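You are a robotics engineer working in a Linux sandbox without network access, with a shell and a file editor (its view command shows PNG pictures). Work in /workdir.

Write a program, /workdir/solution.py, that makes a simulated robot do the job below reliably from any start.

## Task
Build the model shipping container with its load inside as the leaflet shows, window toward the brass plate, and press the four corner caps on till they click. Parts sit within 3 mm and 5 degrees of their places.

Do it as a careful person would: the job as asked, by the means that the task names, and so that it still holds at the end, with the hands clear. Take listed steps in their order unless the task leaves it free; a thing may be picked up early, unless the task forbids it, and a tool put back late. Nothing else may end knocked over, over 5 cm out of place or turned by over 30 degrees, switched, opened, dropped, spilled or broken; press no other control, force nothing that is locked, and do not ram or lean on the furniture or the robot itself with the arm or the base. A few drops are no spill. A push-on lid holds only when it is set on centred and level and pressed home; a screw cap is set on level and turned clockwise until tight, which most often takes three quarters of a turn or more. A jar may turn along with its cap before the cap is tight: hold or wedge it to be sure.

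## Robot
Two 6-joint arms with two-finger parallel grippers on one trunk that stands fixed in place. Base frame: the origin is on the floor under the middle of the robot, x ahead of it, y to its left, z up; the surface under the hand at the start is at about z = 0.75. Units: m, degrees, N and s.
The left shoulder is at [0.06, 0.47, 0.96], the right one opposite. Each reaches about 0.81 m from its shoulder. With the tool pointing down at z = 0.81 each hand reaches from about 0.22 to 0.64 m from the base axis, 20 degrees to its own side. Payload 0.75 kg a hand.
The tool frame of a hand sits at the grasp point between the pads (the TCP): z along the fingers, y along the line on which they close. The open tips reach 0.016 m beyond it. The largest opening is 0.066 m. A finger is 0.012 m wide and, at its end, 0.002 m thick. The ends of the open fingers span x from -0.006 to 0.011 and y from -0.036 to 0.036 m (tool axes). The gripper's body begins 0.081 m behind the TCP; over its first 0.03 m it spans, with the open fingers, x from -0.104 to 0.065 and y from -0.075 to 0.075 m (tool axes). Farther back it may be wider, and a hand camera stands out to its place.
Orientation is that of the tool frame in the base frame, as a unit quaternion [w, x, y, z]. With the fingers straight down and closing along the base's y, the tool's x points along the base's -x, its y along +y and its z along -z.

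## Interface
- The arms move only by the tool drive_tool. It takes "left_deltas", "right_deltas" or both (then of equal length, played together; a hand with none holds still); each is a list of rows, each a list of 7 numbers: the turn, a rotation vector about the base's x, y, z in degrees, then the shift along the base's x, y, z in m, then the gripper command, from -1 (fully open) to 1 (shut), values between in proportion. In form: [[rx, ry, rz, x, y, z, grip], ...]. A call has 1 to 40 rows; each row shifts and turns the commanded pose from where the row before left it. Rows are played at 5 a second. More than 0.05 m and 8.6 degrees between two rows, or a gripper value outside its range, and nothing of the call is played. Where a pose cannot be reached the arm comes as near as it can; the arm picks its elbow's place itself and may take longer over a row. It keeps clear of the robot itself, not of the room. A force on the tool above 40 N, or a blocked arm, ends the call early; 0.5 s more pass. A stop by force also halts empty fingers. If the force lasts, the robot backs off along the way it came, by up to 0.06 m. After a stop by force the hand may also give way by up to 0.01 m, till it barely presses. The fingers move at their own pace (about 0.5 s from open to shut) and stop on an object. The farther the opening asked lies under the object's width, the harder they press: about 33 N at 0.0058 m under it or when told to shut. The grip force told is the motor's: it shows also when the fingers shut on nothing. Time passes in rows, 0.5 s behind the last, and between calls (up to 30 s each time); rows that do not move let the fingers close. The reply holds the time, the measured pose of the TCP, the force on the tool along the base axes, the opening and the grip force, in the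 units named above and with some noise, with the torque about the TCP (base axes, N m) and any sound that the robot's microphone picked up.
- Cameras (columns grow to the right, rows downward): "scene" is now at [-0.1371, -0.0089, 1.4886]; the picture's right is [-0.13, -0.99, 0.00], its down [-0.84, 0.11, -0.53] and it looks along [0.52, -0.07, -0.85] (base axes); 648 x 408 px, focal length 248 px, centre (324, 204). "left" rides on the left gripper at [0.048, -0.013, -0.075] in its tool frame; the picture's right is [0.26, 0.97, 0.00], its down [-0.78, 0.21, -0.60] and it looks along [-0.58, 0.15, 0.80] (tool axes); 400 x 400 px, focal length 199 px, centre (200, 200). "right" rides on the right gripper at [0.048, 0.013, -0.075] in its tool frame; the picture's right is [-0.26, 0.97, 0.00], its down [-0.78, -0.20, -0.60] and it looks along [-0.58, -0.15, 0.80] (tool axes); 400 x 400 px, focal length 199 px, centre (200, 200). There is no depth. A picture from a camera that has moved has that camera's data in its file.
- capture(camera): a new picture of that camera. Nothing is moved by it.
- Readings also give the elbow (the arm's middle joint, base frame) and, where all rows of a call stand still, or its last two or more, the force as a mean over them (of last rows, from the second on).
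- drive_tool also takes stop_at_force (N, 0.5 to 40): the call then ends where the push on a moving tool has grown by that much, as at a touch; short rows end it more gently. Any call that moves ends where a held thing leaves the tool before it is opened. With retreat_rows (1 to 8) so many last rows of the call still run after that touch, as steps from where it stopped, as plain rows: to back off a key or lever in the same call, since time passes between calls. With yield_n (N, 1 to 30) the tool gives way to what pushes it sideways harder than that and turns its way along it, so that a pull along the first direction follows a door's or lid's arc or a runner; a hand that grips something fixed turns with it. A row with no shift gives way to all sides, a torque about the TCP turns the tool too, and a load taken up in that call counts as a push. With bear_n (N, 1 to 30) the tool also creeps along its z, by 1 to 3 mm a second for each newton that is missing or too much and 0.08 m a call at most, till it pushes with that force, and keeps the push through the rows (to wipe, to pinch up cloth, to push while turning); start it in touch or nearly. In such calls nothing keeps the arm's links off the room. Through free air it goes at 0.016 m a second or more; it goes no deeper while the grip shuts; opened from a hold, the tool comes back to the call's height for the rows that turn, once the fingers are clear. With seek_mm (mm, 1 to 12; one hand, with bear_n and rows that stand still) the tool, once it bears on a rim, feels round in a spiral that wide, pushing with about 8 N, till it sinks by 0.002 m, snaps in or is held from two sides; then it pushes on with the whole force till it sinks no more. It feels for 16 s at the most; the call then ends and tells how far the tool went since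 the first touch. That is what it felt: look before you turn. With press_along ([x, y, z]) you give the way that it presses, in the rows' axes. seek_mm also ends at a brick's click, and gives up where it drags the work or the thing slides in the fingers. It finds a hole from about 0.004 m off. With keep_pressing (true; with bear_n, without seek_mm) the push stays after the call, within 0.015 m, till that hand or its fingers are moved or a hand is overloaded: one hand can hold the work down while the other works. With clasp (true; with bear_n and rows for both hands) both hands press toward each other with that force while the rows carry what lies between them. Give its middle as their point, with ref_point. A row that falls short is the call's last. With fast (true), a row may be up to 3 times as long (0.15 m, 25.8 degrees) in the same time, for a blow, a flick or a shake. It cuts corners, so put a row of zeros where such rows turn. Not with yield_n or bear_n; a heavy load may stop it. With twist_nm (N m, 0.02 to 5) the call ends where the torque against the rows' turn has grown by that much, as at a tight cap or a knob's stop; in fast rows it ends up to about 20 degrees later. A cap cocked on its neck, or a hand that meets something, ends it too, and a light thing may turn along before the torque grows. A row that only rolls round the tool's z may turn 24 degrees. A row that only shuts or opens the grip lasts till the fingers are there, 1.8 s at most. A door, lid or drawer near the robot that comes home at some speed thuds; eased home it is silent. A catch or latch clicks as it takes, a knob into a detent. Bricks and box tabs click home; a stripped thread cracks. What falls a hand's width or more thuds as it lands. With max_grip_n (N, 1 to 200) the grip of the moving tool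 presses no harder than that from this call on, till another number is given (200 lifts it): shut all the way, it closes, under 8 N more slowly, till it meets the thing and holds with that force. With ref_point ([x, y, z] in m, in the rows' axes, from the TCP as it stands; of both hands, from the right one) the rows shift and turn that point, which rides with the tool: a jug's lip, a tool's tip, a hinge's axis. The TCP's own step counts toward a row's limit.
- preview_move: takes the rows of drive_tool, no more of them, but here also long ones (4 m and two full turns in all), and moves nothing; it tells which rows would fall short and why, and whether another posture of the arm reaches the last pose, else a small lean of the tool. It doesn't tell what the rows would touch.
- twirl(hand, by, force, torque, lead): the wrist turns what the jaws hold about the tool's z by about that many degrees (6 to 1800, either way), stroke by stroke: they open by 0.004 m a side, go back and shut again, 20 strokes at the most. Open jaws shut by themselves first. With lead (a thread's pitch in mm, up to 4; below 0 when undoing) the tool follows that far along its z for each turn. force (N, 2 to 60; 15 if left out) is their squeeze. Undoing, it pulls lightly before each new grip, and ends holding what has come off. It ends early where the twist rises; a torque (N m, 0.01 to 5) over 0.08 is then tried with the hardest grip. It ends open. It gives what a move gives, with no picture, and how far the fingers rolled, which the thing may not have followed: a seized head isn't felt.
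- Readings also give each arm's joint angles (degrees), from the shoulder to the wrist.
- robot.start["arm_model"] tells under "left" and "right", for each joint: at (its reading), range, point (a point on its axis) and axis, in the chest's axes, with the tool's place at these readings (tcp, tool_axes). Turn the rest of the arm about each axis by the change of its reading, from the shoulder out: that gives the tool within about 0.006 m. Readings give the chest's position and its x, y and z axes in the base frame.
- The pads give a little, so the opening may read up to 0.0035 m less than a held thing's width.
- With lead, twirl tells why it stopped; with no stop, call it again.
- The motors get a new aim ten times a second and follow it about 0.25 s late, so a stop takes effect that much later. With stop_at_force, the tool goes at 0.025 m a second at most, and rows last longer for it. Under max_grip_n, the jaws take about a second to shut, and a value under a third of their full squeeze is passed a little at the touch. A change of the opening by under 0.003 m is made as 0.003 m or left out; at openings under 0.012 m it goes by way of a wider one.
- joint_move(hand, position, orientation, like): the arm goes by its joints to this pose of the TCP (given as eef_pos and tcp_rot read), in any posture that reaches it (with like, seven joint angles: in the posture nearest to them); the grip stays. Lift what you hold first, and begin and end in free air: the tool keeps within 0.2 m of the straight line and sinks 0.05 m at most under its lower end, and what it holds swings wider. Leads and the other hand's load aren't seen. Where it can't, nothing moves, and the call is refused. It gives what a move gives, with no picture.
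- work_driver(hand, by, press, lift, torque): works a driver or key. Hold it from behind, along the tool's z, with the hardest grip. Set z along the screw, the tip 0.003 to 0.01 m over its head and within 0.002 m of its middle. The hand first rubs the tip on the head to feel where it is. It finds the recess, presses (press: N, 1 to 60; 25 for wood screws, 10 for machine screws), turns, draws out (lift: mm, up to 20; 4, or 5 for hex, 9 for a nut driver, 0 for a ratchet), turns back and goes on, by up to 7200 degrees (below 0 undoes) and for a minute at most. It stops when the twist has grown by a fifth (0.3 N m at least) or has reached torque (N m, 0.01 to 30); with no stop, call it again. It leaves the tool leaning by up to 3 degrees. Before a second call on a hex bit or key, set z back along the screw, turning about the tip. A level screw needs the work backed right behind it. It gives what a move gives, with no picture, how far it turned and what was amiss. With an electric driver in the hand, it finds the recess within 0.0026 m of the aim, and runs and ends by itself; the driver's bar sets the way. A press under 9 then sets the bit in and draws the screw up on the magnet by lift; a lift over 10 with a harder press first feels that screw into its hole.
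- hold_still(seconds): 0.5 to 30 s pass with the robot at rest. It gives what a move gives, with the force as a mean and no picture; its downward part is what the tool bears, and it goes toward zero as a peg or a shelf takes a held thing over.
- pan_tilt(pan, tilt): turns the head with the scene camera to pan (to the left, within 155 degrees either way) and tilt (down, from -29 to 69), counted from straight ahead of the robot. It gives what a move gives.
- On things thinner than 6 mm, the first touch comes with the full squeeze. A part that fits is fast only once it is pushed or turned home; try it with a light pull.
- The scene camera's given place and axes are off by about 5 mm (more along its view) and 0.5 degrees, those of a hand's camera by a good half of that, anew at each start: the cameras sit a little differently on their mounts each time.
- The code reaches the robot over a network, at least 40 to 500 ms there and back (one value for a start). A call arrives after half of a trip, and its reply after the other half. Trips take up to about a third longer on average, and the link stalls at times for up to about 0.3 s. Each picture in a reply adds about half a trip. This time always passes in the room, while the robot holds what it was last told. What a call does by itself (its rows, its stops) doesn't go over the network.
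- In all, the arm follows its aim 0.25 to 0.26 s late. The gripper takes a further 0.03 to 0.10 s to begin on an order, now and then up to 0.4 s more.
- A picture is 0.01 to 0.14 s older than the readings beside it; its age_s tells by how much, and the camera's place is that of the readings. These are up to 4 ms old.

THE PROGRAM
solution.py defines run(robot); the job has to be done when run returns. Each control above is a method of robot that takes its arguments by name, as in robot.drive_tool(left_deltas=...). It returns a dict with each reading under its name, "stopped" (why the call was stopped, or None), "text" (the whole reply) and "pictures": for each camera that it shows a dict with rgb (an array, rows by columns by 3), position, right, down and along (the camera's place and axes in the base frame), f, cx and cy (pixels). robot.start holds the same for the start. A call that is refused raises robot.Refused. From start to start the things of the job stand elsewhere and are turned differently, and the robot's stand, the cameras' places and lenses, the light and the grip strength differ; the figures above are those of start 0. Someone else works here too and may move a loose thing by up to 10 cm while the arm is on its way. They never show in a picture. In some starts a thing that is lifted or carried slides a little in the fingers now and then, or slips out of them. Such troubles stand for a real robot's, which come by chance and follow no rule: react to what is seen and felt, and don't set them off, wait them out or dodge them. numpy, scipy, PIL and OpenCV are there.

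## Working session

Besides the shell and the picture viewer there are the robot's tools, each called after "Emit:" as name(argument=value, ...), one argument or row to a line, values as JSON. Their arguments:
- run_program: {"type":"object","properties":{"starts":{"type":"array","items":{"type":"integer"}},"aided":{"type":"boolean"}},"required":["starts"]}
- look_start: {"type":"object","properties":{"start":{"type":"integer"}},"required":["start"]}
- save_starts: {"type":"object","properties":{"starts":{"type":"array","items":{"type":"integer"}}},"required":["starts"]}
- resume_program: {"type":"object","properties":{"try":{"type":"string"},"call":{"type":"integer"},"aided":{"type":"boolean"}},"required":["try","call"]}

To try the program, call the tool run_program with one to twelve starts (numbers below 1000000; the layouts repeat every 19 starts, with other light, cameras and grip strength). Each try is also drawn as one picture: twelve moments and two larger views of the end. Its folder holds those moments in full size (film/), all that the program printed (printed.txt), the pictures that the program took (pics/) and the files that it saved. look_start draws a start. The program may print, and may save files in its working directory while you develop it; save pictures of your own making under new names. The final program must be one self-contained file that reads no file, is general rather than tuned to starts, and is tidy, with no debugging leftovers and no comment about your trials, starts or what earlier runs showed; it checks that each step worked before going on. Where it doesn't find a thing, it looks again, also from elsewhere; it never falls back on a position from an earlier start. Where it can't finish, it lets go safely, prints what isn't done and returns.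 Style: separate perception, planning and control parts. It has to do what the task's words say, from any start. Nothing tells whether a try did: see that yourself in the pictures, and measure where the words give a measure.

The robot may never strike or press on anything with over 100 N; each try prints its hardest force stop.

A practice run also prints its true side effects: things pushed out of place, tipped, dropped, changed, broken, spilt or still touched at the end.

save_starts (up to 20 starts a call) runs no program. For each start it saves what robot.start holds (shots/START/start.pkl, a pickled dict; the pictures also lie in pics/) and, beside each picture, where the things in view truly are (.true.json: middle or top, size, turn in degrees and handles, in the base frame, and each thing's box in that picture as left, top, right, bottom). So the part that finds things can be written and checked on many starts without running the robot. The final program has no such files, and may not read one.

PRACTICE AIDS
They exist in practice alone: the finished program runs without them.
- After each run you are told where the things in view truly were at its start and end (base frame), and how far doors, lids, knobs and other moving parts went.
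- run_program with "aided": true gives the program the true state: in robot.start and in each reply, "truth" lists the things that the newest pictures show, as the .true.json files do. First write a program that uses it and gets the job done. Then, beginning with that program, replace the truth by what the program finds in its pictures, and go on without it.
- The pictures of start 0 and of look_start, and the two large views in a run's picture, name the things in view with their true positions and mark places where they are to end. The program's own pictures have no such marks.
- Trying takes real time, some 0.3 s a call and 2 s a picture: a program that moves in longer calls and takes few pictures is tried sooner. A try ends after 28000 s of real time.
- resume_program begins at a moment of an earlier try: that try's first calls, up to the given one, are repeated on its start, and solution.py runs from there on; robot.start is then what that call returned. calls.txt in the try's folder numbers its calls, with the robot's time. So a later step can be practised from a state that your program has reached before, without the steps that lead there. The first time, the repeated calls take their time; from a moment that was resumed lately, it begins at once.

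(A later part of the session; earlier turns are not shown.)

```bash
cd /workdir; cat src/75_grasp.py; cat src/20_kit.py
```

```text
# ======================================================================================
# Planning: grips, and how a part gets to its place
# ======================================================================================

class Grip:
    """A way to hold a part: closing along the y of a frame on it, leaning about that axis, more or less deep."""

    def __init__(self, frame, width, lean, shallow):
        matrix = rot(Y * lean) @ DOWN
        self.frame, self.width, self.tool = frame, width, frame @ pose(-matrix @ (PADS + Z * shallow), matrix)
        self.cost = 0.5 * (min(abs(lean), 50 * DEG) / (25 * DEG)) ** 2 + shallow / (4 * MM)


def grips_for(kind, upward=1.0):
    """The grips worth trying on a part whose axis points so much upward: across it, and if it lies, also endwise."""
    heights, leans = [kind.grip_height], np.arange(-42, 43, 7) if upward > 0.7 else np.arange(-174, 181, 6)
    if upward < -0.7:
        heights = [kind.height - kind.grip_height]
    if upward <= 0.7 and abs(heights[0] - kind.height / 2) > 4 * MM:
        heights.append(kind.height / 2)
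    frames = [(pose(Z * height), kind.width) for height in heights]
    if abs(upward) <= 0.7 and kind.height < 52 * MM:
        frames += [(pose(kind.shape.middle, rot(X * sign * np.pi / 2)), kind.height) for sign in (-1, 1)]
    return [Grip(frame, width, lean * DEG, shallow * MM)
            for frame, width in frames for lean in leans for shallow in (0, 2.5)]


class Prod(Grip):
    """A way to hold the end of one finger squarely before the +y face of a post, the tool tipped away from it."""

    GAP, OPENING = 4 * MM, 14 * MM

    def __init__(self, lean, side):
        super().__init__(pose((0, POST.width / 2 + self.GAP, POST.grip_height)), 0, lean, 0)
        self.end = pose((3 * MM, -side * (self.OPENING / 2 + 2.5 * MM), 16 * MM))
        matrix = rot(Y * lean) @ rot(X * -22 * DEG) @ DOWN * (side, side, 1)
        self.tool = self.frame @ pose(matrix=matrix) @ inverse(self.end)


class Station:
    """A pose where a part is taken up or put down, and the turns of the part that are all the same there.

    depth: how far the part slides in. play: how far it may be off, along its x and y, and still go in.
    guides: the seats whose parts make the recess or the slots for it.
    """

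    def __init__(self, local, turns, depth=0.0, play=(2 * MM, 0.7 * MM), guides=()):
        self.local, self.turns, self.depth, self.play, self.guides = local, turns, depth, np.array(play), guides
        self.lift = max(depth, 8 * MM) + 16 * MM

    @property
    def place(self):
        return self.local

    @property
    def home(self):
        return self.local

    @property
    def mouth(self):
        return shifted(self.place, Z * self.depth)


class Touch:
    """How a hand meets a part at a station: by which grip, with the part turned how, opened how wide."""

    def __init__(self, hand, grip, turn_about, opening, station):
        self.hand, self.grip, self.turn, self.opening, self.station = hand, grip, turn_about, opening, station

    def tool(self, place):
        return place @ self.turn @ self.grip.tool


def way_up(tools):
    """The direction nearest to straight up in which open fingers pass along a part."""
    up = Z - tools[..., :3, 1] * tools[..., 2:3, 1]
    return up / norm(up, -1)[..., None].clip(1e-6)


class Planner:
    """Finds grips that suit both ends of a move, by way of free spots if there is none."""

    CLEAR = 40 * MM
    RELAY = 4.0

    def __init__(self, space):
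        self.space, self.belief, self.least_gap = space, space.belief, 1 * MM

    def rate(self, hand, grips, station, skip, roughly=False):
        """The cost of each of these equally wide grips at the station, with the best turn and opening for it."""
        tools = station.place @ station.turns[:, None] @ np.array([grip.tool for grip in grips])
        costs = np.where((tools[..., 2, 2] < -0.55) & (np.abs(tools[..., 2, 1]) < 0.6), 0.0, np.inf)
        open_ = np.isfinite(costs)
        tools, lifted = tools[open_], tools[open_]
        lifted[:, 2, 3] += station.lift
        joints = hand.joints_for(tools)
        cost = strain(joints) + strain(hand.joints_for(lifted)) + 0.1 * joints[:, 5] ** 2
        cost += 0.3 * (1 + tools[:, 2, 2]) + 3 * tools[:, 2, 1] ** 2
        cost += 4 * np.maximum(tools[:, 1, 2] * hand.parent.chain.side, 0) ** 2 * isinstance(station, Seat)
        openings = np.minimum(np.maximum(grips[0].width + np.array([14, 6]) * MM, (22 * MM, 14 * MM)), WIDEST)
        wide, left = np.zeros(len(tools), int), np.flatnonzero(np.isfinite(cost))
        steps = np.array([0] if roughly else [0, 0.2, 0.5, 1]) * max(station.lift, self.CLEAR)
        passing = np.repeat(tools[left, None], len(steps), 1)
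        passing[..., :3, 3] += way_up(tools[left])[:, None] * steps[:, None]
        extras = []
        for opening in openings[int(roughly or isinstance(station, Seat)):]:
            gaps = self.space.gaps(passing.reshape(-1, 4, 4), hand_balls(hand, opening), skip)
            gaps = gaps.reshape(-1, len(steps)).min(1)
            extras.append(np.where(gaps > self.least_gap, np.maximum(1 - gaps / (5 * MM), 0) * 1.5, np.inf))
        extras = np.array(extras) + np.array([0, 0.7])[:len(extras), None]
        cost[left] += extras.min(0)
        wide[left] = extras.argmin(0) + 2 - len(extras)
        costs[open_], widths = cost, np.zeros(costs.shape)
        widths[open_] = openings[wide]
        return costs.min(0), [Touch(hand, grips[index], station.turns[best], widths[best, index], station)
                              for index, best in enumerate(costs.argmin(0))]

    def table(self, thing, grips, station, roughly=False):
        """The costs and touches of all grips of both hands at a station."""
        rated = [self.rate(hand, list(alike), station, [thing], roughly) for hand in self.belief.hands.values()
                 for _, alike in itertools.groupby(grips, lambda grip: grip.width)]
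        return np.concatenate([costs for costs, _ in rated]), [touch for _, touches in rated for touch in touches]

    def spots(self, thing, handy):
        """Free level spots to put a part down, well apart from each other; if handy, a few near its own arm."""
        area = Finder.AREA[::7].copy()
        area[:, 2] = ground(self.belief, area, thing)
        reach = min(thing.shape.radius, 45 * MM) + 14 * MM
        ring = np.array([rot(Z * angle)[:, 0] * reach for angle in np.arange(8) * np.pi / 4])
        level = np.all([ground(self.belief, area + step, thing) == area[:, 2] for step in ring], 0)
        area = area[level & (self.belief.table_room(area) > reach + 25 * MM) & (area[:, 0] < 0.58)]
        room = np.full(len(area), 0.1)
        for body in self.belief.things + self.belief.fixtures:
            if body is not thing and getattr(body, "kind", None) is not BOARD:
                room = np.minimum(room, body.solid.distance(apply(inverse(body.pose), area + Z * 8 * MM)))
        chosen, far = [], np.abs(norm((area - Chain(side_of(thing)).shoulder)[:, :2], 1) - 0.38)
        for index in np.argsort(handy * 0.4 * far - room):
            if room[index] > reach and all(norm(area[index] - other) > 0.06 for other in chosen):
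                chosen.append(area[index])
        return chosen[:4 if handy else 24]

    def stopovers(self, thing, upward=1.0):
        """Stations on free spots, each with an extra cost. A part that is let go askew rights itself."""
        kind, tipping = thing.kind, np.arctan2(thing.kind.width, thing.kind.height)
        stances, turns, yaws = [(0, 3 * (kind in WALLS))], kind.turns, np.arange(0, 360 / (kind.folds or 360), 22.5)
        if upward <= 0.7:
            shares = np.array([-0.5, -0.25, 0, 0.25, 0.5])
            stances = [(share * tipping, abs(share)) for share in shares] + [(np.pi, 0)] * int(upward < -0.7)
            stances += [(sign * np.pi / 2 + share * (np.pi / 2 - tipping), abs(share))
                        for sign in (-1, 1) for share in (shares if upward < -0.7 else [0])]
            turns, yaws = kind.turns[np.abs(kind.turns[:, 1, 1]) > 0.999], np.arange(0, 180, 30)
        return [(Station(flat_pose(*spot, yaw * DEG) @ kind.resting(rot(Y * angle)), turns), 3 * extra)
                for spot in self.spots(thing, upward <= 0.7) for yaw in yaws for angle, extra in stances]

    def plan(self, thing, start, goal, variety):
        """The touches at both ends of the next move of a part toward the goal; tighter ones if need be.

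        The variety is how much chance adds to the costs, so that a move that failed is not merely repeated.
        """
        try:
            for self.least_gap in 1 * MM, -1 * MM:
                touches = self.next_move(thing, start, goal, variety)
                if touches:
                    return touches
        finally:
            self.least_gap = 1 * MM
        raise Trouble(f"no grip brings the {thing.kind.name} to its place")

    def next_move(self, thing, start, goal, variety):
        """The cheapest way, direct or by up to three stopovers. From upright, a part always gets to its place."""
        grips = grips_for(thing.kind, start.place[2, 2])
        own = np.tile([grip.cost for grip in grips], 2) + RANDOM.uniform(0, variety, 2 * len(grips))
        (first, takes), (last, leaves) = self.table(thing, grips, start), self.table(thing, grips, goal)
        best = np.argmin(first + own + last)
        direct = (first + own + last)[best]
        worth_a_detour = direct > 1.5 * self.RELAY + variety and np.isfinite(first).any()
        stations, checked = self.stopovers(thing, start.place[2, 2]) if worth_a_detour else [], {}
        costs = np.array([self.table(thing, grips, station, True)[0] + extra for station, extra in stations])
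        righted = [start.place[2, 2] <= 0.7 < station.place[2, 2] for station, _ in stations]
        while stations:
            onward = np.minimum((costs + own + last).min(1), np.where(righted, self.RELAY, np.inf)) + self.RELAY
            for _ in range(2):
                onward = np.minimum(onward, (costs + own + (costs + onward[:, None]).min(0)).min(1) + self.RELAY)
            totals = first + own + costs + onward[:, None]
            index, choice = np.unravel_index(totals.argmin(), totals.shape)
            if totals.min() >= direct:
                break
            if index in checked:
                note("plan by a stopover", totals.min(), direct, checked[index][choice].station.place[:3, 2:].T)
                return takes[choice], checked[index][choice]
            exact, checked[index] = self.table(thing, grips, stations[index][0])
            costs[index] = exact + stations[index][1]
        note("plan direct", direct)
        return (takes[best], leaves[best]) if np.isfinite(direct) else None

    def best_turn(self, thing, station):
        """The turn in which the hand that holds a part best brings it to the station, or None if it cannot."""
        hand = thing.parent
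        places = np.array([shifted(station.place, Z * station.lift * share) for share in (0, 0.5, 1)])
        tools = places @ station.turns[:, None] @ inverse(thing.local)
        gaps = self.space.gaps(tools.reshape(-1, 4, 4), hand_balls(hand, hand.opening + 4 * MM), [thing])
        gaps = gaps.reshape(-1, 3).min(1)
        costs = strain(hand.joints_for(tools), 4 * DEG).max(1) + np.maximum(1 - gaps / (2 * MM), 0)
        costs += np.where(gaps > -2 * MM, 2.0 * (np.arange(len(gaps)) > 0), np.inf)
        return station.turns[costs.argmin()] if np.isfinite(costs.min()) else None

    def prod(self, seat):
        """The best touch for pushing on one of the outer faces of the post in a seat."""
        grips = [Prod(lean * DEG, side) for lean in range(-42, 43, 7) for side in (-1, 1)]
        outward = np.array([step for step in POST.turns if step[2, 2] > 0 and step[:3, 1] @ seat.local[:3, 3] > 0])
        costs, touches = self.table(seat.part, grips, Station(seat.home, outward))
        if np.isinf(costs).all():
            raise Trouble("no hand gets at the post")
        return touches[np.argmin(costs + [touch.grip.cost for touch in touches])]

    def anywhere(self, thing):
        """Stations to get rid of a held part: upright if that can be, and else the way it hangs in the fingers."""
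        yield from [] if thing.kind in WALLS else [station for station, _ in self.stopovers(thing)]
        hanging = thing.kind.resting(DOWN @ thing.local[:3, :3])
        for spot, yaw in itertools.product(self.spots(thing, True), (0, 45, -45)):
            yield Station(flat_pose(*spot, yaw * DEG) @ hanging, thing.kind.turns[:1])


# ======================================================================================
# Geometry: the kit. Each origin is the middle of the thing's underside.
# ======================================================================================

TABLE = 0.75
RACK_FLOOR = TABLE + 4 * MM
RODS = [(x, y) for x in (-113, 113) for y in (-43, 43)]
ROD_TOP = 122 * MM


class Kind:
    """One sort of thing: how many there are, their colour and shape, and how they are gripped.

    folds: in how many turns about its axis it looks alike (0 if it is round).
    cue: a colour and a height on the axis where that shows.
    tipped: by how many degrees it may lie tipped over. reversible: whether both ends are alike.
    grip: the height on the axis where the pads take it, and its width there, in millimetres.
    solid: a simpler shape to keep clear of. squeeze: the most force that the fingers may use, in newtons.
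    """

    def __init__(self, name, count, colour, folds, shape, grip=(0, 0), cue=None, tipped=(), reversible=False,
                 solid=None, squeeze=200):
        self.name, self.count, self.colour, self.folds, self.shape = name, count, colour, folds, shape
        self.height, self.solid, self.reversible, self.squeeze = shape.high[2], solid or shape, reversible, squeeze
        self.grip_height, self.width = np.array(grip) * MM
        self.cue = cue or (colour, self.height / 2)
        self.sketches = {count: shape.sketch(count) for count in (60, 200)}
        self.filling, self.bulk = shape.filling(24, 1 * MM), self.solid.filling(24, 1 * MM)
        self.stances = [self.resting(rot(Y * angle * DEG)) for angle in (0, *tipped)]
        ends = [np.eye(4), pose(Z * self.height, rot(Y * np.pi))][:1 + reversible]
        self.turns = np.array([end @ turn(Z * 2 * np.pi * share / (folds or 24))
                               for end in ends for share in range(folds or 24)])

    def resting(self, matrix):
        """The pose with that rotation in which the thing rests on the origin, its middle above it."""
        middle, lowest = matrix @ self.shape.middle, (self.shape.marks[:, 0] @ matrix[2]).min()
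        return pose((-middle[0], -middle[1], -lowest if matrix[2, 2] < 1 else 0), matrix)


def panel(name, colour, half_length, glazed=False, bars=()):
    plate = block(half_length, 1.9, 0, 84)
    shape = Shape([plate] + [hollow(half_length - 9, 1.9, 4.5, 79.5)] * glazed,
                  stripes=[(x + side, y, 8, 38) for x in bars for side in (-0.9, 0.9) for y in (-1.9, 1.9)])
    kind = Kind(name, 1, colour, 2, shape, grip=(72, 3.8), cue=(colour, 82 * MM if glazed else 50 * MM),
                solid=Shape([plate]), squeeze=22 if glazed else 200)
    kind.rack = Shape([block(0.8 * half_length, 2.7, 8, 20, 0, y) for y in (-5.3, 5.3)])
    return kind


PLINTH = Kind("plinth", 1, "plinth", 2, Shape(
    [block(134.6, 65.5, 0.5, 12.7), block(121.9, 51.9, 12.7, 22.7)]
    + [hollow(25.8, 25.8, 17.7, 22.7, x, 0) for x in (-64, 0, 64)]
    + [block(2.85, 2.85, 22.7, 107.4, x, y) for x, y in RODS],
    [(x, y, 2.8, 107.4, 121.5) for x, y in RODS]), cue=("plinth", 18 * MM))
ROD = Kind("rod", 4, "plinth", 4, Shape([block(2.85, 2.85, 22.7, 107.4)]), grip=(44, 5.7))
BOARD = Kind("board", 2, "wood", 2, Shape([block(150, 130, 0, 12)]))
PALLET = Kind("pallet", 3, "wood", 4, Shape([block(24.9, 24.9, 0, 16), hollow(18.85, 18.85, 11, 16)]),
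              grip=(13.5, 49.8), tipped=(90, 180))
BIN = Kind("bin", 2, "green", 4, Shape(
    [block(18, 18, 0, 4.5), block(21.8, 21.8, 4.5, 33), hollow(18.85, 18.85, 29, 33)]),
    grip=(23, 43.6), tipped=(90, 180), squeeze=14)
MARBLE = Kind("marble block", 1, "white", 4, Shape([block(17.8, 17.8, 0, 46)]), grip=(33, 35.6), tipped=(90,),
              reversible=True)
DRUM = Kind("drum", 1, "red", 0, Shape(cylinders=[(0, 0, 17.6, 0, 48)]), grip=(33, 35.2), tipped=(90,),
            reversible=True)
POST = Kind("post", 4, "blue", 4, Shape(
    [block(8.85, 8.85, 0, 85), hollow(3.4, 3.4, 0, 85)]
    + [hollow(2.6, 2.25, 0, 85, 0, y) for y in (-6.75, 6.75)]
    + [hollow(2.25, 2.6, 0, 85, x, 0) for x in (-6.75, 6.75)]),
    grip=(70, 17.7), tipped=(90,), reversible=True, solid=Shape([block(8.85, 8.85, 0, 85)]))
POST.rack = Shape([block(3, 3, 0, 16)])
SHORT_WALL, LONG_WALL = panel("short wall", "blue", 37.4), panel("long wall", "blue", 107.4)
DOOR, WINDOW = panel("door", "ivory", 37.4, bars=(-22, -9, 9, 22)), panel("window", "sky", 107.4, glazed=True)
ROOF = Kind("roof", 1, "blue", 2, Shape(
    [block(122, 52, 0, 4), block(30, 10, 4, 22)], holes=[(x, y, 3.4, 4) for x, y in RODS]),
    grip=(14, 20), cue=("yellow", 14 * MM))
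CAP = Kind("cap", 4, "orange", 0, Shape(cylinders=[(0, 0, 8.35, 0, 13.5)]), grip=(8.7, 16.7), tipped=(90,))
WALLS = (SHORT_WALL, LONG_WALL, DOOR, WINDOW)
PARTS = (ROOF, LONG_WALL, WINDOW, SHORT_WALL, BIN, DRUM, POST, DOOR, MARBLE, CAP, PALLET)
```

```bash
cd /workdir; cat src/65_find.py; cat tmp/k9.py; cat tmp/k2.py
```

```text
# ======================================================================================
# Perception: finding the things
# ======================================================================================

def flat_poses(spots, yaws):
    """Level poses at each of the spots with each of the yaws."""
    poses = np.tile(np.eye(4), (len(spots), len(yaws), 1, 1))
    poses[:, :, :3, :3], poses[:, :, :3, 3] = about(2, np.asarray(yaws, float)), np.asarray(spots)[:, None]
    return poses.reshape(-1, 4, 4)


def ground(belief, points, skip=None):
    """The height of what lies under each point: the table, a board, the plinth or a broad part."""
    heights = np.full(len(points), TABLE)
    for thing in belief.things:
        if thing.kind in (BOARD, PLINTH, PALLET, BIN, ROOF) and thing is not skip and thing.pose[2, 2] > 0.995:
            local = apply(inverse(thing.pose), points)[:, :2]
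            for low, high in [] if isinstance(thing.parent, Hand) else thing.solid.boxes:
                if (high - low)[:2].max() > 10 * MM:
                    under = ((local >= low[:2]) & (local <= high[:2])).all(1)
                    heights = np.maximum(heights, under * (thing.pose[2, 3] + high[2]))
    return heights


def overlap(kind, place, other):
    """Which share of a thing at that place would lie inside the other thing."""
    distances = other.solid.distance(apply(inverse(other.pose) @ place, kind.bulk))
    return np.mean(distances < (other.kind in PARTS) * 1.5 * MM)


class Finder:
    """Searches whole pictures for things that are not yet known."""

    AREA = np.mgrid[0.16:0.72:0.005, -0.7:0.66:0.005, TABLE:TABLE + 1].reshape(3, -1).T
    FAINT = 1.1

    def __init__(self, sight):
        self.sight, self.belief, self.seats = sight, sight.belief, []

    def area(self, spots=None, radius=0.0):
        """The points of the table, or those within the radius of one of the spots."""
        area = self.AREA[self.belief.table_room(self.AREA) > -5 * MM]
        return area if spots is None else area[cKDTree(spots[:, :2]).query(area[:, :2])[0] < radius]

    def votes(self, pictures, colour, points, radius):
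        """How much the pictures show that colour at each point, where no known thing explains it."""
        total, weights = np.zeros(len(points)), np.full(len(points), 0.3)
        for picture in pictures:
            shown = np.flatnonzero(picture.covers(points, 0))
            values, seen = picture.lookup(picture.colour(colour), points[shown])
            weight = seen / norm(points[shown] - picture.pose[:3, 3], 1)
            for alike, share in (True, 0), (False, values / 100):
                claimed = np.zeros_like(picture.free)
                for thing in self.belief.things:
                    if thing.kind in PARTS and alike == (thing.kind.colour == colour) and picture.covers(
                            thing.middle[None], radius)[0]:
                        outline = cv2.convexHull(np.int32(picture.project(apply(thing.pose, thing.shape.corners))))
                        cv2.fillConvexPoly(claimed, outline.clip(-9000, 9000), 1)
                weight = weight * np.where(picture.lookup(claimed, points[shown])[0], share, 1)
            total[shown] += weight * values / 100
            weights[shown] += weight
        return total / weights

    def outline_table(self, pictures):
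        """Takes the table to be the hull of the largest pale patch at its height."""
        rows = len(np.unique(self.AREA[:, 0]))
        pale = np.uint8(self.votes(pictures, "table", self.AREA, 0) > 0.55).reshape(rows, -1)
        labels = cv2.connectedComponents(cv2.morphologyEx(pale, cv2.MORPH_OPEN, np.ones((3, 3))))[1].ravel()
        if labels.any():
            patch = self.AREA[labels == np.bincount(labels)[1:].argmax() + 1]
            boards = [apply(board.pose, BOARD.shape.corners) for board in self.belief.all(BOARD)]
            self.belief.table_sides = ConvexHull(np.vstack([patch] + boards)[:, :2]).equations

    def plinth(self, picture):
        """The likeliest pose of the plinth in a picture, but for a half turn."""
        spots = np.mgrid[0.26:0.7:0.008, -0.34:0.29:0.008, TABLE:TABLE + 1].reshape(3, -1).T
        poses, blur = flat_poses(spots, np.arange(0, 180, 6) * DEG), 6 if picture.hand else 2.5
        merits, tries = merit([picture], PLINTH, poses, blur), []
        for _ in range(4):
            start = poses[merits.argmax()]
            tries.append(anneal([picture], PLINTH, start, np.diag(spread(0, 3, 5, 0)), blur, 100))
            merits[norm(poses[:, :3, 3] - start[:3, 3], 1) < 15 * MM] = -1
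        note("plinth", *[np.r_[worth, place[:2, 3], yaw_of(place) / DEG] for place, worth in tries])
        return max(tries, key=lambda item: item[1])[0]

    def wood_middle(self, scene, centre, side):
        """The middle of the wood that shows on one side of the centre."""
        ahead, aside, _ = (self.AREA - centre).T
        points = self.AREA[(np.abs(ahead) < 0.2) & (0.08 < aside * side) & (aside * side < 0.5)]
        weights = self.votes([scene], "wood", points, 0) ** 2 + 1e-3
        return weights @ points / weights.sum()

    def hints(self, scene, kind, count):
        """A few spots, well apart, where a picture of the whole table shows the colour of that kind."""
        spots, found = self.area(), []
        spots[:, 2] = ground(self.belief, spots) + min(kind.width, kind.height) / 2
        votes = self.votes([scene], kind.colour, spots, kind.shape.radius)
        while len(found) < count and votes.max() > 0.3:
            found.append(spots[votes.argmax()])
            votes[norm(spots - found[-1], 1) < 80 * MM] = 0
        return np.array(found)

    def guesses(self, pictures, kind, stance, area, count):
        """The likeliest poses in that stance within the area, well apart from each other."""
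        radius, found = kind.shape.radius, []
        spots = np.c_[area[:, :2], ground(self.belief, area)]
        if kind is BOARD or kind in WALLS:
            spots[:, 2] = TABLE if kind is BOARD else RACK_FLOOR
        votes = self.votes(pictures, kind.cue[0], spots + apply(stance, Z * kind.cue[1]), radius)
        period = 2 * np.pi / kind.folds if kind.folds else 1e-3
        period = period if stance[2, 2] ** 2 > 0.5 else np.pi if kind.reversible or kind is CAP else 2 * np.pi
        yaws = np.linspace(0, period, int(period * min(radius, 0.12) / (7 * MM)) + 1, endpoint=False)
        likely = (votes > np.clip(0.7 * votes.max(initial=0), 0.05, 0.45)) | (kind is BOARD)
        poses = flat_poses(spots[likely], yaws) @ stance
        merits = merit(pictures, kind, poses, 6 if kind is BOARD else 2.5)
        middles = poses[:, :3] @ np.r_[kind.shape.middle, 1]
        while len(found) < count and merits.max(initial=0) > 0.2:
            best = merits.argmax()
            clash = any(overlap(kind, poses[best], other) > 0.3 for other in self.belief.things)
            found += [] if clash else [poses[best]]
            merits[norm(middles - middles[best], 1) < (8 * MM if clash else min(0.6 * radius, 20 * MM))] = 0
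        return found

    def variants(self, kind, place):
        """The pose, the other ways in which a cap may lie there, and one that leans on a board's edge if it is near."""
        middle = apply(place, kind.shape.middle)
        yaws = np.arange(4 if kind is CAP and place[2, 2] < 0.7 else 1) * np.pi / 4
        frames = [flat_pose(*middle, yaw) for yaw in yaws]
        for board in self.belief.all(BOARD):
            local = apply(inverse(board.pose), middle)[:2]
            beyond = np.abs(local) - BOARD.shape.high[:2]
            if -8 * MM < beyond.max() < kind.shape.radius < 50 * MM:
                outward = board.pose[:3, beyond.argmax()] * np.sign(local[beyond.argmax()])
                lifted = np.r_[middle[:2], TABLE + 8 * MM + kind.height / 2]
                frames.append(pose(lifted, rot(np.cross(Z, outward) * 21 * DEG)))
        return [frame @ shifted(place, -middle) for frame in frames]

    def best_pictures(self, pictures, kind, place, count):
        points = apply(place, kind.sketches[60][0][:, 0])
        worth = [picture.shows(points).sum() / norm(place[:3, 3] - picture.pose[:3, 3]) for picture in pictures]
        return [pictures[index] for index in np.argsort(worth)[::-1][:count] if worth[index] > 0]

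    def candidates(self, pictures, kind, area, count, askew):
        """Poses that fit the pictures, the best first and no two alike, each with its merit."""
        sigmas = spread(0, 2, 6, 0) if kind is BOARD else spread(1, 2, 4, 1) if kind in WALLS else spread(10, 5, 4, 3)
        guesses = [guess for stance in kind.stances for guess in self.guesses(pictures, kind, stance, area, count)]
        tries, kept = [], []
        for guess in guesses + [seat.place for seat in self.seats if seat.kind is kind and not seat.part]:
            chosen = self.best_pictures(pictures, kind, guess, 8 if kind.shape.radius > 0.1 else 4)
            starts = [(start, sigmas, 50) for start in self.variants(kind, guess)]
            starts += [(shifted(guess, Z * 5 * MM), spread(22, 15, 5, 6), 200)] * askew
            tries += [anneal(chosen, kind, start, about_middle(kind, doubt), 4, size)[0]
                      for start, doubt, size in starts if chosen]
        merits = merit(pictures, kind, np.array(tries).reshape(-1, 4, 4), 1.6, 200)
        for index in np.argsort(-merits):
            steps = [inverse(place) @ tries[index] for place, _ in kept]
            if not any(norm(apply(step, kind.shape.middle) - kind.shape.middle) < 2.5 * MM and step[2, 2] > 0.99
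                       for step in steps):
                kept.append((tries[index], merits[index]))
        return kept

    def enter(self, pictures, kind, place, score):
        """Adds a thing to the belief and fits it to the pictures."""
        thing = self.belief.add(kind, place, spread(0.03, 1, 3, 0.3) if kind is BOARD else spread(2, 2, 1.5, 1.5))
        thing.worth = score + self.sight.refine(thing, self.best_pictures(pictures, kind, place, 6))
        return thing

    def find(self, pictures, kind, wanted, area, askew=False):
        """Adds up to so many things of that kind to the belief, and gives them; if askew, at any tilt."""
        for picture in pictures:
            self.sight.place(picture)
        rated, found, saved = [], [], self.belief.save()
        for place, score in self.candidates(pictures, kind, area, wanted + (9 if kind is BOARD else 3), askew):
            if len(rated) < 2 * wanted + 4 and self.is_free(kind, place):
                thing = self.enter(pictures, kind, place, score)
                rated.append((thing.worth - 0.08 * (abs(place[2, 2]) < 0.7 or place[2, 2] < 0), place, score))
                self.belief.restore(saved)
        for worth, place, score in sorted(rated, key=lambda item: -item[0]):
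            if len(found) < wanted and worth > self.FAINT * (kind is not BOARD) and self.is_free(kind, place):
                found.append(self.enter(pictures, kind, place, score))
                self.settle(found[-1], pictures)
                note("found", kind.name, score, found[-1].worth - score, found[-1].middle, tilt_of(found[-1].pose) / DEG)
        return found

    def is_free(self, kind, place):
        return all(overlap(kind, place, other) < 0.3 for other in self.belief.things)

    def settle(self, thing, pictures):
        """Tells a thing's top from its bottom, and uses that one which is nearly level must rest flat."""
        kind, upended = thing.kind, pose(Z * thing.kind.height, rot(Y * np.pi))
        if kind is BOARD:
            return
        if thing.pose[2, 2] < 0 if kind.reversible else kind is CAP and self.hole_on_top(thing, pictures):
            self.belief.reframe(thing, upended)
        if not kind.folds and abs(thing.pose[2, 2]) < 0.7:
            self.belief.reframe(thing, turn(Z * np.arctan2(-thing.pose[2, 1], -thing.pose[2, 0])))
        floor = RACK_FLOOR if kind in WALLS else ground(self.belief, thing.middle[None], thing)[0]
        flat = shifted(kind.resting(levelled(thing.pose)), np.r_[thing.middle[:2], floor])
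        turned, risen = norm(twist_between(thing.pose, flat)[:3]), abs((thing.pose - flat)[2, 3])
        if turned < (12 if kind is CAP else 6) * DEG and risen < 4 * MM:
            self.belief.pin(thing, flat, spread(1.5 if kind in WALLS else 0.1, 1000, 1000, 0.3))

    @staticmethod
    def hole_on_top(cap, pictures):
        """Whether the dark spot of a cap's hole shows on the end that is taken for its top."""
        evidence = 0
        ring = np.array([rot(Z * angle)[:, 0] for angle in np.arange(6) * np.pi / 3])
        for picture in pictures:
            eye = apply(inverse(cap.pose), picture.pose[:3, 3])
            sign, end = (1, CAP.height * Z) if eye[2] > 0 else (-1, 0 * Z)
            points = apply(cap.pose, end + np.vstack([0 * Z, ring * MM, ring * 5.5 * MM]))
            reds, seen = picture.lookup(picture.smooth()[..., 0], points)
            if seen.all() and picture.hand:
                evidence += sign * (0.75 - reds[:7].min() / np.median(reds[7:])) * (eye[2] / (eye @ eye)) ** 4
        return evidence > 0

    @staticmethod
    def brass_side(plinth, picture):
        """How strongly a picture says that the brass plate is on the plinth's +y side rather than its -y side."""
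        evidence = 0
        for side in -1, 1:
            face = np.array([(x, 66 * side, 6.6) for x in (-30, -15, 0, 15, 30, -115, -100, -85, 85, 100, 115)]) * MM
            sight = apply(inverse(plinth.pose), picture.pose[:3, 3]) - face[2]
            tints, seen = picture.lookup(picture.tints(), apply(plinth.pose, face))
            pixels = 12 * MM * picture.focal * side * sight[1] / (sight @ sight)
            if pixels > 1.5 and seen[:5].sum() > 2 and seen[5:].sum() > 2:
                yellow = tints[:, 0] - tints[:, 1]
                contrast = np.median(yellow[:5][seen[:5] > 0]) - np.median(yellow[5:][seen[5:] > 0])
                evidence += side * np.clip(contrast - 0.3, -0.3, 0.6) * min(pixels, 5)
        return evidence
import sys; sys.path.insert(0,'/workdir')
from rp import *
import glob,time
m=load('/workdir/solution.py')
ims=[]
for f in sorted(sum([glob.glob('tmp/ins/*'+a+'*') for a in sys.argv[1:]],[])):
    job,pictures,kind,area=m.undump(f); b=job.belief; sight=job.scout.sight
    before=[x.pose for x in b.all(m.BOARD)]
    t0=time.time()
    for p in pictures: sight.place(p)
    out=[]
    for board,old in zip(b.all(m.BOARD),before):
        fit=sight.reconsider(board,pictures,board.pose,(m.spread(0,2,10,0),m.spread(0.03,0.5,1.5,0.3)),0.03)
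        if fit: out.append('%.2f (%5.1f %5.1f %4.1f)'%(fit,*((board.pose-old)[:2,3]*1e3),np.degrees(m.twist_between(old,board.pose)[2])))
    t1=time.time()
    found=job.scout.finder.find(pictures,kind,1,area,True)
    print(f[8:-4],' '.join(out),'|',[(round(x.worth,2),(x.middle*1e3).round(1).tolist(),round(np.degrees(m.tilt_of(x.pose)),1)) for x in found],'%.1f %.1f'%(t1-t0,time.time()-t1),flush=True)
import sys; sys.path.insert(0,'/workdir')
from rp import *
import time
m=load('/workdir/solution.py'); m.note=lambda *a: print(*[m._fmt(x) for x in a])
job,*_=m.undump('/workdir/runs/020_start35/snap/0771.pkl')
seat=job.open_seats()[0]; thing=job.choose_part(seat)
for i in range(3):
    t0=time.time()
    take,leave=job.planner.plan(thing,m.Station(thing.pose,thing.kind.turns,0),seat,0)
    print(take.hand.name,thing.pose[:3,2].round(2),'->',leave.station.place[:3,2].round(2),leave.station is seat,time.time()-t0)
    if leave.station is seat: break
    p=leave.station.place
    thing.local=m.shifted(thing.kind.resting(m.levelled(p)),np.r_[p[:2,3],m.ground(job.belief,p[None,:3,3],thing)[0]])
```

```bash
cd /workdir; cat src/60_sight.py; cat src/80_move.py
```

```text
# How far a held thing may creep or slide, as twists about the middle of the pads.
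CREEP = np.array([0.3 * DEG, 1 * DEG, 0.3 * DEG, 0.6 * MM, 0.2 * MM, 0.6 * MM])
SLIDE = np.array([0.5 * DEG, 10 * DEG, 0.5 * DEG, 4 * MM, 0.2 * MM, 4 * MM])


def share_fitting(traces):
    """The share of the traces' points that lie on edges of their pictures, and how many points there are."""
    fits, sizes = np.array([(0, 3)] + [(trace.fit, len(trace.points)) for trace in traces if trace]).T
    return fits @ sizes / sizes.sum(), sizes.sum()


class Sight:
    """Brings pictures into the belief."""

    GOOD, CLEAR = 0.45, 0.62

    def __init__(self, belief):
        self.belief, self.whites, self.bar = belief, {}, self.GOOD

    @contextlib.contextmanager
    def being_strict(self):
        self.bar = self.CLEAR
        yield
        self.bar = self.GOOD

    def picture(self, data, hand=None):
        if hand:
            camera = hand.camera
        else:
            camera = self.belief.enter(Frame(None, camera_pose(data)), spread(0.6, 0.6, 5, 8))
        picture = Picture(data, camera, hand)
        tints = self.whites.setdefault(hand, [])
        if len(tints) < 5 and picture.table_tint() is not None:
            tints.append(picture.table_tint())
        picture.white = np.median(tints, 0) if tints else np.array([-0.05, -0.15, -0.5])
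        return picture

    def place(self, picture):
        """Brings the pose of an earlier picture up to date with what is known of the arm."""
        hand = picture.hand
        picture.mask_fingers()
        picture.pose = hand.parent.pose_at(picture.joints) @ hand.camera.local if hand else picture.camera.pose

    def refine(self, thing, pictures):
        """Fits one thing to these pictures. Gives the share of its visible edges that they show."""
        return share_fitting([self.observe(picture, [thing]).get(thing) for picture in pictures])[0]

    def traces(self, picture, things):
        picture.pose = picture.camera.pose
        near = [thing for thing in things if picture.covers(thing.middle[None], thing.shape.radius)[0]]
        bodies = self.belief.bodies(picture.hand)
        traces = [Trace(picture, thing, bodies) for thing in near]
        traces = [trace for trace in traces if len(trace.points) >= 6]
        if traces:
            mark_crowded(traces)
        return traces

    def blur_of(self, trace):
        """By how many pixels the trace may be off."""
        doubt = self.belief.doubt(trace.thing, trace.picture.camera)
        return np.sqrt(np.percentile(((trace.rows @ doubt) * trace.rows).sum(1), 85))

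    def absorb(self, picture, things, hints=()):
        """Updates the belief by those of the things that fit the picture. Gives the traces of all."""
        belief, traces = self.belief, []
        saved = belief.save()

        def measure(step):
            picture.pose = picture.camera.pose
            if step == 0:
                traces[:] = self.traces(picture, things)
            return [trace.measure((3.0, 2.5, 2.0, 1.5, 1.5)[step]) for trace in traces]

        belief.update(picture.camera, measure, 5, hints)
        picture.pose = picture.camera.pose
        poor = [trace for trace in traces if trace.fit < self.bar]
        if poor or not traces:
            belief.restore(saved)
            rest = [trace.thing for trace in traces if trace not in poor]
            return poor + (self.absorb(picture, rest, hints) if rest else [])
        return traces

    def seek(self, trace):
        """Searches as far around a thing as it is in doubt, and absorbs it. A wide search is made several times."""
        thing, picture, blur, outcomes = trace.thing, trace.picture, self.blur_of(trace), []
        root = 1.2 * root_of(self.belief.doubt(thing, picture.camera))
        while len(outcomes) < (1 if blur < 6 else 4) and all(fit < 0.9 for fit, _, _ in outcomes):
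            with self.belief.trial():
                picture.pose = picture.camera.pose
                place = anneal([picture], thing.kind, thing.pose, root, blur / 1.5, 150 if blur < 6 else 500)[0]
                traces = self.absorb(picture, [thing], [(thing, twist_between(thing.pose, place))])
                outcomes.append((share_fitting(traces)[0], traces, self.belief.save()))
        _, traces, state = max(outcomes, key=lambda outcome: outcome[0])
        self.belief.restore(state)
        return traces

    def reconsider(self, thing, pictures, axes, shift, margin):
        """Fits a thing to the pictures where it is thought to be, or shifted along the axes if that is better.

        The shift is a pair of twists: how far it may have gone, and how well a search tells where to.
        A shift has to be better by the margin, and by more the less likely it is.
        """
        belief, before, outcomes = self.belief, thing.local, []
        root = adjoint(inverse(thing.pose) @ axes) * shift[0]
        doubt = belief.doubt(thing, thing.parent) + root @ root.T
        for gone in False, True:
            with belief.trial():
                if gone:
                    place = anneal(pictures, thing.kind, thing.pose, root_of(doubt), 6, 400)[0]
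                    belief.put(thing, thing.parent, place, np.zeros(6))
                    belief.loosen(thing, shift[1], axes)
                fit = self.refine(thing, pictures)
                worth = fit + merit(pictures, thing.kind, thing.pose[None], 1.6, 200)[0]
                step = twist_between(before, thing.local)
                outcomes.append((worth - gone * margin - 0.015 * step @ np.linalg.solve(doubt, step), fit, belief.save()))
        note("reconsider", thing.kind.name, len(pictures), *[np.array(outcome[:2]) for outcome in outcomes],
             step / spread(1, 1, 1, 1))
        _, fit, state = max(outcomes, key=lambda outcome: outcome[0])
        belief.restore(state)
        return fit

    def take_some(self, picture, traces):
        """Absorbs the largest of the things, and those that go with it. Gives which these were, and their traces."""
        sure = [trace.thing for trace in traces if self.blur_of(trace) < 1.5]
        largest = max(traces, key=lambda trace: len(trace.points) * trace.thing.shape.radius)
        if largest.thing in sure:
            return sure, self.absorb(picture, sure)
        base = largest.thing.parent if isinstance(largest.thing.parent, Thing) else largest.thing
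        group = [trace for trace in traces if base is trace.thing or (base is trace.thing.parent and trace.thing.sure)]
        things = [trace.thing for trace in group]
        if len(group) < 2 or any(thing in sure for thing in things):
            return [largest.thing], self.seek(largest)
        twist = align(group, base, root_of(self.belief.doubt(base, picture.camera)))
        return things, self.absorb(picture, things, [(base, twist)])

    def observe(self, picture, things=None):
        """Absorbs a picture. Gives the trace of each thing that should show in it."""
        hand, done = picture.hand, {}
        picture.mask_fingers()
        if hand:
            now = hand.parent.joints, hand.opening
            self.belief.read(hand, picture.joints, picture.opening)
        traces = self.traces(picture, self.belief.things if things is None else things)
        while traces:
            taken, results = self.take_some(picture, traces)
            done.update({trace.thing: trace for trace in results})
            traces = self.traces(picture, [trace.thing for trace in traces if trace.thing not in taken])
        if hand:
            self.belief.read(hand, *now)
        return done


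def camera_pose(data):
    axes = np.array([data["right"], data["down"], data["along"]], float).T
    return pose(data["position"], Rotation.from_matrix(axes).as_matrix())


# ======================================================================================
# Control: the link to the robot, and moving one arm
# ======================================================================================

class Link:
    """Calls the robot and hands its readings on to the belief."""

    def __init__(self, robot, belief):
        self.robot, self.belief, self.clicked = robot, belief, False
        self.lenses, self.offsets = dict(robot.start["pictures"]), {name: [] for name in SIDES}
        self.read(robot.start)

    def call(self, control, **arguments):
        try:
            reply = getattr(self.robot, control)(**arguments)
        except self.robot.Refused as refusal:
            raise Trouble(f"{control} was refused ({refusal})") from None
        self.clicked |= any(sound in reply["text"] for sound in ("click", "snap"))
        if "left_eef_pos" in reply:
            self.read(reply)
        return reply

    def read(self, reply):
        for name, hand in self.belief.hands.items():
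            matrix = Rotation.from_quat(np.roll(reply[f"{name}_tcp_rot"], -1)).as_matrix()
            joints = np.delete(reply[f"{name}_joint angles"], 2) * DEG
            joints = hand.parent.chain.fit(joints, pose(reply[f"{name}_eef_pos"], matrix))
            self.belief.read(hand, joints, reply[f"{name}_gripper_width"])

    def capture(self, name):
        """A picture. A hand camera's place tells whether the arm has crept since its last reading."""
        data = self.lenses[name] = self.call("capture", camera=name)["pictures"][name]
        if name in SIDES:
            hand, tool = self.belief.hands[name], camera_pose(data) @ inverse(CAMERA_MOUNT[name])
            read = hand.parent.chain.tool(hand.parent.joints)
            self.offsets[name].append(np.r_[twist_between(tool, read)[:3], (read - tool)[:3, 3]])
            offset = np.median(self.offsets[name], 0)
            tool = shifted(tool @ turn(offset[:3]), offset[3:])
            self.belief.read(hand, hand.parent.chain.solve(tool), hand.opening)
        return data


def eased(rows):
    """Shares of a way that takes so many rows at full speed, with a gentle start and end."""
    count = np.arange(int(np.ceil(rows)) + 2) + 0.5
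    speeds = np.minimum(np.minimum(count, count[::-1]) / 2, 1)
    return np.cumsum(speeds) / speeds.sum()


class Arm:
    """Moves one arm. A joint stays off its command by a lag that depends on which way it turns.

    LAGS holds these for both ways, and SAGS what gravity adds to them for each metre of lever.
    """

    LAGS = np.array([[-0.15, -0.27, 0.03, -0.14, -0.13, -0.18], [0.12, 0, 0.73, 0.2, 0.3, 0.13]]) * DEG
    SAGS = np.array([[0, 1.36, 0, 2.9, 1.3, 0], [0, 4.1, 0, 2.9, 1.3, 0]]) * DEG
    SCATTER = np.array([0.08, 0.14, 0.17, 0.11, 0.15, 0.13]) * DEG
    STIFFNESS = np.array([58, 260, 240, 80, 90, 9])
    CHOICES = np.array(list(itertools.product((0, 1), repeat=6))[1:])

    def __init__(self, link, space, hand):
        self.link, self.space, self.hand, self.chain = link, space, hand, hand.parent.chain
        self.learnt, self.aim, self.sent, self.grip = np.zeros((2, 6)), None, None, -1.0
        self.home = self.chain.solve(pose((0.36, 0.5 * self.chain.side, 1.05), DOWN))

    @property
    def joints(self):
        return self.hand.parent.joints

    def band(self, joints):
        """The command under which the joints rest at these angles, and by how much it can vary."""
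        tool, points, axes = self.chain.forward(joints)
        levers = np.cross(np.repeat([points[3], tool[:3, 3]], 3, 0) - points, axes)[:, 2]
        forward, backward = self.LAGS + self.SAGS * levers + self.learnt
        return joints - (backward + forward) / 2, (backward - forward) / 2

    def jump(self, joints):
        """Goes by the robot's own joint move, after which the command is known exactly."""
        self.aim = self.band(joints)[0]
        self.sent = self.chain.tool(self.aim)
        self.link.call("joint_move", hand=self.hand.name, position=self.sent[:3, 3].tolist(),
                       orientation=np.roll(Rotation.from_matrix(self.sent[:3, :3]).as_quat(), 1).tolist(),
                       like=np.insert(self.aim / DEG, 2, 0).tolist())

    def rows_to(self, start, end):
        """Rows are taken in rounded numbers, so each makes up for what the last one left."""
        tool = self.chain.tool(end)
        turned, shift = (rot_vector(tool @ inverse(self.sent)) / DEG).round(2), (tool - self.sent)[:3, 3].round(4)
        if norm(turned) < 8.4 and norm(shift) < 0.049:
            self.sent = pose(self.sent[:3, 3] + shift, rot(turned * DEG) @ self.sent[:3, :3])
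            return [np.r_[turned, shift, self.grip].tolist()]
        return self.rows_to(start, (start + end) / 2) + self.rows_to((start + end) / 2, end)

    def command(self, aims, **options):
        """Plays commanded joint angles, one to a row."""
        rows = [row for start, end in zip([self.aim, *aims], aims) for row in self.rows_to(start, end)]
        self.aim = aims[-1]
        for first in range(0, len(rows), 40):
            options[f"{self.hand.name}_deltas"] = rows[first:first + 40]
            stop = self.link.call("drive_tool", **options)["stopped"]
            if stop:
                with contextlib.suppress(Trouble):
                    self.jump(self.joints)
                raise Trouble(f"the {self.hand.name} arm was stopped ({stop})")

    def bend(self, force):
        """How far the commands must lead the joints for the tool to exert that force."""
        return force @ self.chain.jacobian(self.joints)[3:] / self.STIFFNESS

    def follow(self, path, force=None, relax=True):
        """Takes the joints along a path. Give a force (or zeros) wherever the tool may touch something."""
        steps = np.diff([self.joints, *path], axis=0)
        ways = np.clip(steps / (0.004 * DEG), -1, 1) * (np.abs(steps).sum(0) > 0.02 * DEG)
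        rests, halves = np.swapaxes([self.band(joints) for joints in (self.joints, *path)], 0, 1)
        leads = ways * halves[1:] + (0 if force is None else self.bend(force))
        aims = rests[1:] + leads
        self.command([rests[0] + 0.7 * leads[0], *aims, aims[-1], aims[-1]] + [rests[-1]] * relax)
        if force is None:
            way = ways[-1] * (np.abs(steps[-3:].sum(0)) > 0.08 * DEG)
            error = np.clip(self.joints - path[-1], -0.4 * DEG, 0.4 * DEG)
            self.learnt = 0.97 * self.learnt + (0.12 * np.abs(way) + 0.06 * np.array([way, -way])) * error

    def relax(self):
        self.command([self.band(self.joints)[0]] * 2)

    def travel(self, goal):
        """Goes to these joint angles, around whatever is in the way, and slowly down among the things."""
        path, balls = [self.joints], self.space.balls(self.hand)
        for stop in self.space.route(self.hand, goal):
            tools = np.array([self.chain.tool(joints) for joints in np.linspace(path[-1], stop, 5)])
            twists = np.array([twist_between(first, second) for first, second in zip(tools, tools[1:])])
            rows = 4 * max(norm(twists[:, :3], 1).max() / (7.5 * DEG), norm(twists[:, 3:], 1).max() / (40 * MM))
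            first, last = lowest_points(tools[::4], balls)
            if last < TABLE + ROD_TOP:
                rows = max(rows, (first - last) / (12 * MM))
            if rows > 0.02:
                path += list(path[-1] + eased(rows)[:, None] * (stop - path[-1]))
        if len(path) > 1:
            self.follow(np.array(path[1:]))

    def park(self):
        if norm(self.joints - self.home) > 8 * DEG:
            self.travel(self.home)

    def line(self, tool, stride):
        start = self.hand.pose
        twist = twist_between(start, tool)
        shares = eased(max(norm(twist[3:]) / stride, norm(twist[:3]) / (4 * DEG)))
        path = self.hand.joints_for(np.array([nudge(start, twist * share) for share in shares]))
        if not np.isfinite(strain(path, 6 * DEG)).all():
            raise Trouble(f"the {self.hand.name} arm does not reach")
        return path

    def straight(self, tool, stride=12 * MM, force=None):
        self.follow(self.line(tool, stride), force)

    def farthest(self, tool, shift):
        """The tool pose moved as far along the shift as the arm reaches."""
        tools = np.array([shifted(tool, shift * share) for share in np.linspace(1, 0, 9)])
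        return tools[np.r_[np.isfinite(strain(self.hand.joints_for(tools[:-1]), 6 * DEG)), True].argmax()]

    def rise(self, shift):
        """Moves clear of what the tool may touch."""
        self.straight(self.farthest(self.hand.pose, shift), 8 * MM, np.zeros(3))

    def trim(self, goal, local, tolerances, force=None):
        """One small move of a frame that rides on the tool, by those joints whose scatter is worth it."""
        now = self.hand.pose @ local
        error = twist_between(now, goal) / tolerances
        rows = adjoint(inverse(shifted(now, -self.hand.pose[:3, 3]))) @ self.chain.jacobian(self.joints)
        rows = rows / tolerances[:, None] * self.CHOICES[:, None]
        across = rows.transpose(0, 2, 1)
        steps = np.linalg.solve(across @ rows + np.eye(6) / (3 * DEG) ** 2, (across @ error)[..., None])
        costs = ((error - (rows @ steps)[..., 0]) ** 2).sum(1) + ((rows * self.SCATTER) ** 2).sum((1, 2))
        self.follow(self.joints + steps[costs.argmin()].T, force)

    def settle(self, goal, local, tolerances, tries, force=None):
        """Brings a frame that rides on the tool to the goal, unless it is blocked. Each move widens the tolerances."""
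        for moves in range(tries):
            error = np.abs(twist_between(self.hand.pose @ local, goal))
            if (error < tolerances * (1 + 0.1 * moves)).all() or (moves > 2 and norm(error[3:]) > 4 * MM):
                break
            if norm(error[3:]) > 5 * MM or norm(error[:3]) > 2.5 * DEG:
                self.straight(goal @ inverse(local), 8 * MM, force)
            else:
                self.trim(goal, local, tolerances, force)
        note("settled", moves, twist_between(goal, self.hand.pose @ local) / spread(1, 1, 1, 1))

    def swung(self, joints, local, drop):
        """The joints after the shoulder alone, which adds no scatter sideways, has lowered a frame on the tool."""
        point = (self.hand.pose_at(joints) @ local)[:3, 3]
        rate = np.cross(self.chain.forward(joints)[2][1], point - self.chain.shoulder)[2]
        return joints - np.eye(6)[1] * drop / rate

    def swing(self, local, drop, force=None):
        self.follow(np.linspace(self.joints, self.swung(self.joints, local, drop), 4)[1:], force)

    def drag(self, tools):
        """Follows the tool poses against a drag, which it learns on the way."""
        force = 6 * unit((tools[-1] - tools[0])[:3, 3])
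        for part in np.array_split(self.hand.joints_for(np.array(tools[1:] + tools[-1:] * 4)), len(tools) // 4 + 1):
            self.follow(part, force, relax=False)
            rows = self.chain.jacobian(self.joints)[3:] / np.sqrt(self.STIFFNESS)
            behind = (self.chain.tool(part[-1]) - self.chain.tool(self.joints))[:3, 3]
            force = force + 0.6 * np.linalg.solve(rows @ rows.T, behind)
            note("drag", behind / MM, force)
            if norm(force) > 26:
                break
        self.relax()

    def open(self, width):
        if abs(self.hand.opening - width) > 1.5 * MM or self.grip == 1:
            self.grip = max(1 - 2 * float(width) / WIDEST, -1.0)
            self.command([self.aim] * 2)

    def shut(self, squeeze=200):
        self.grip = 1.0
        self.command([self.aim] * (3 if squeeze > 30 else 8), max_grip_n=squeeze)

    def holds(self, width):
        return self.grip == 1 and max(width - 4.5 * MM, width / 2) < self.hand.opening < width + 2 * MM
```

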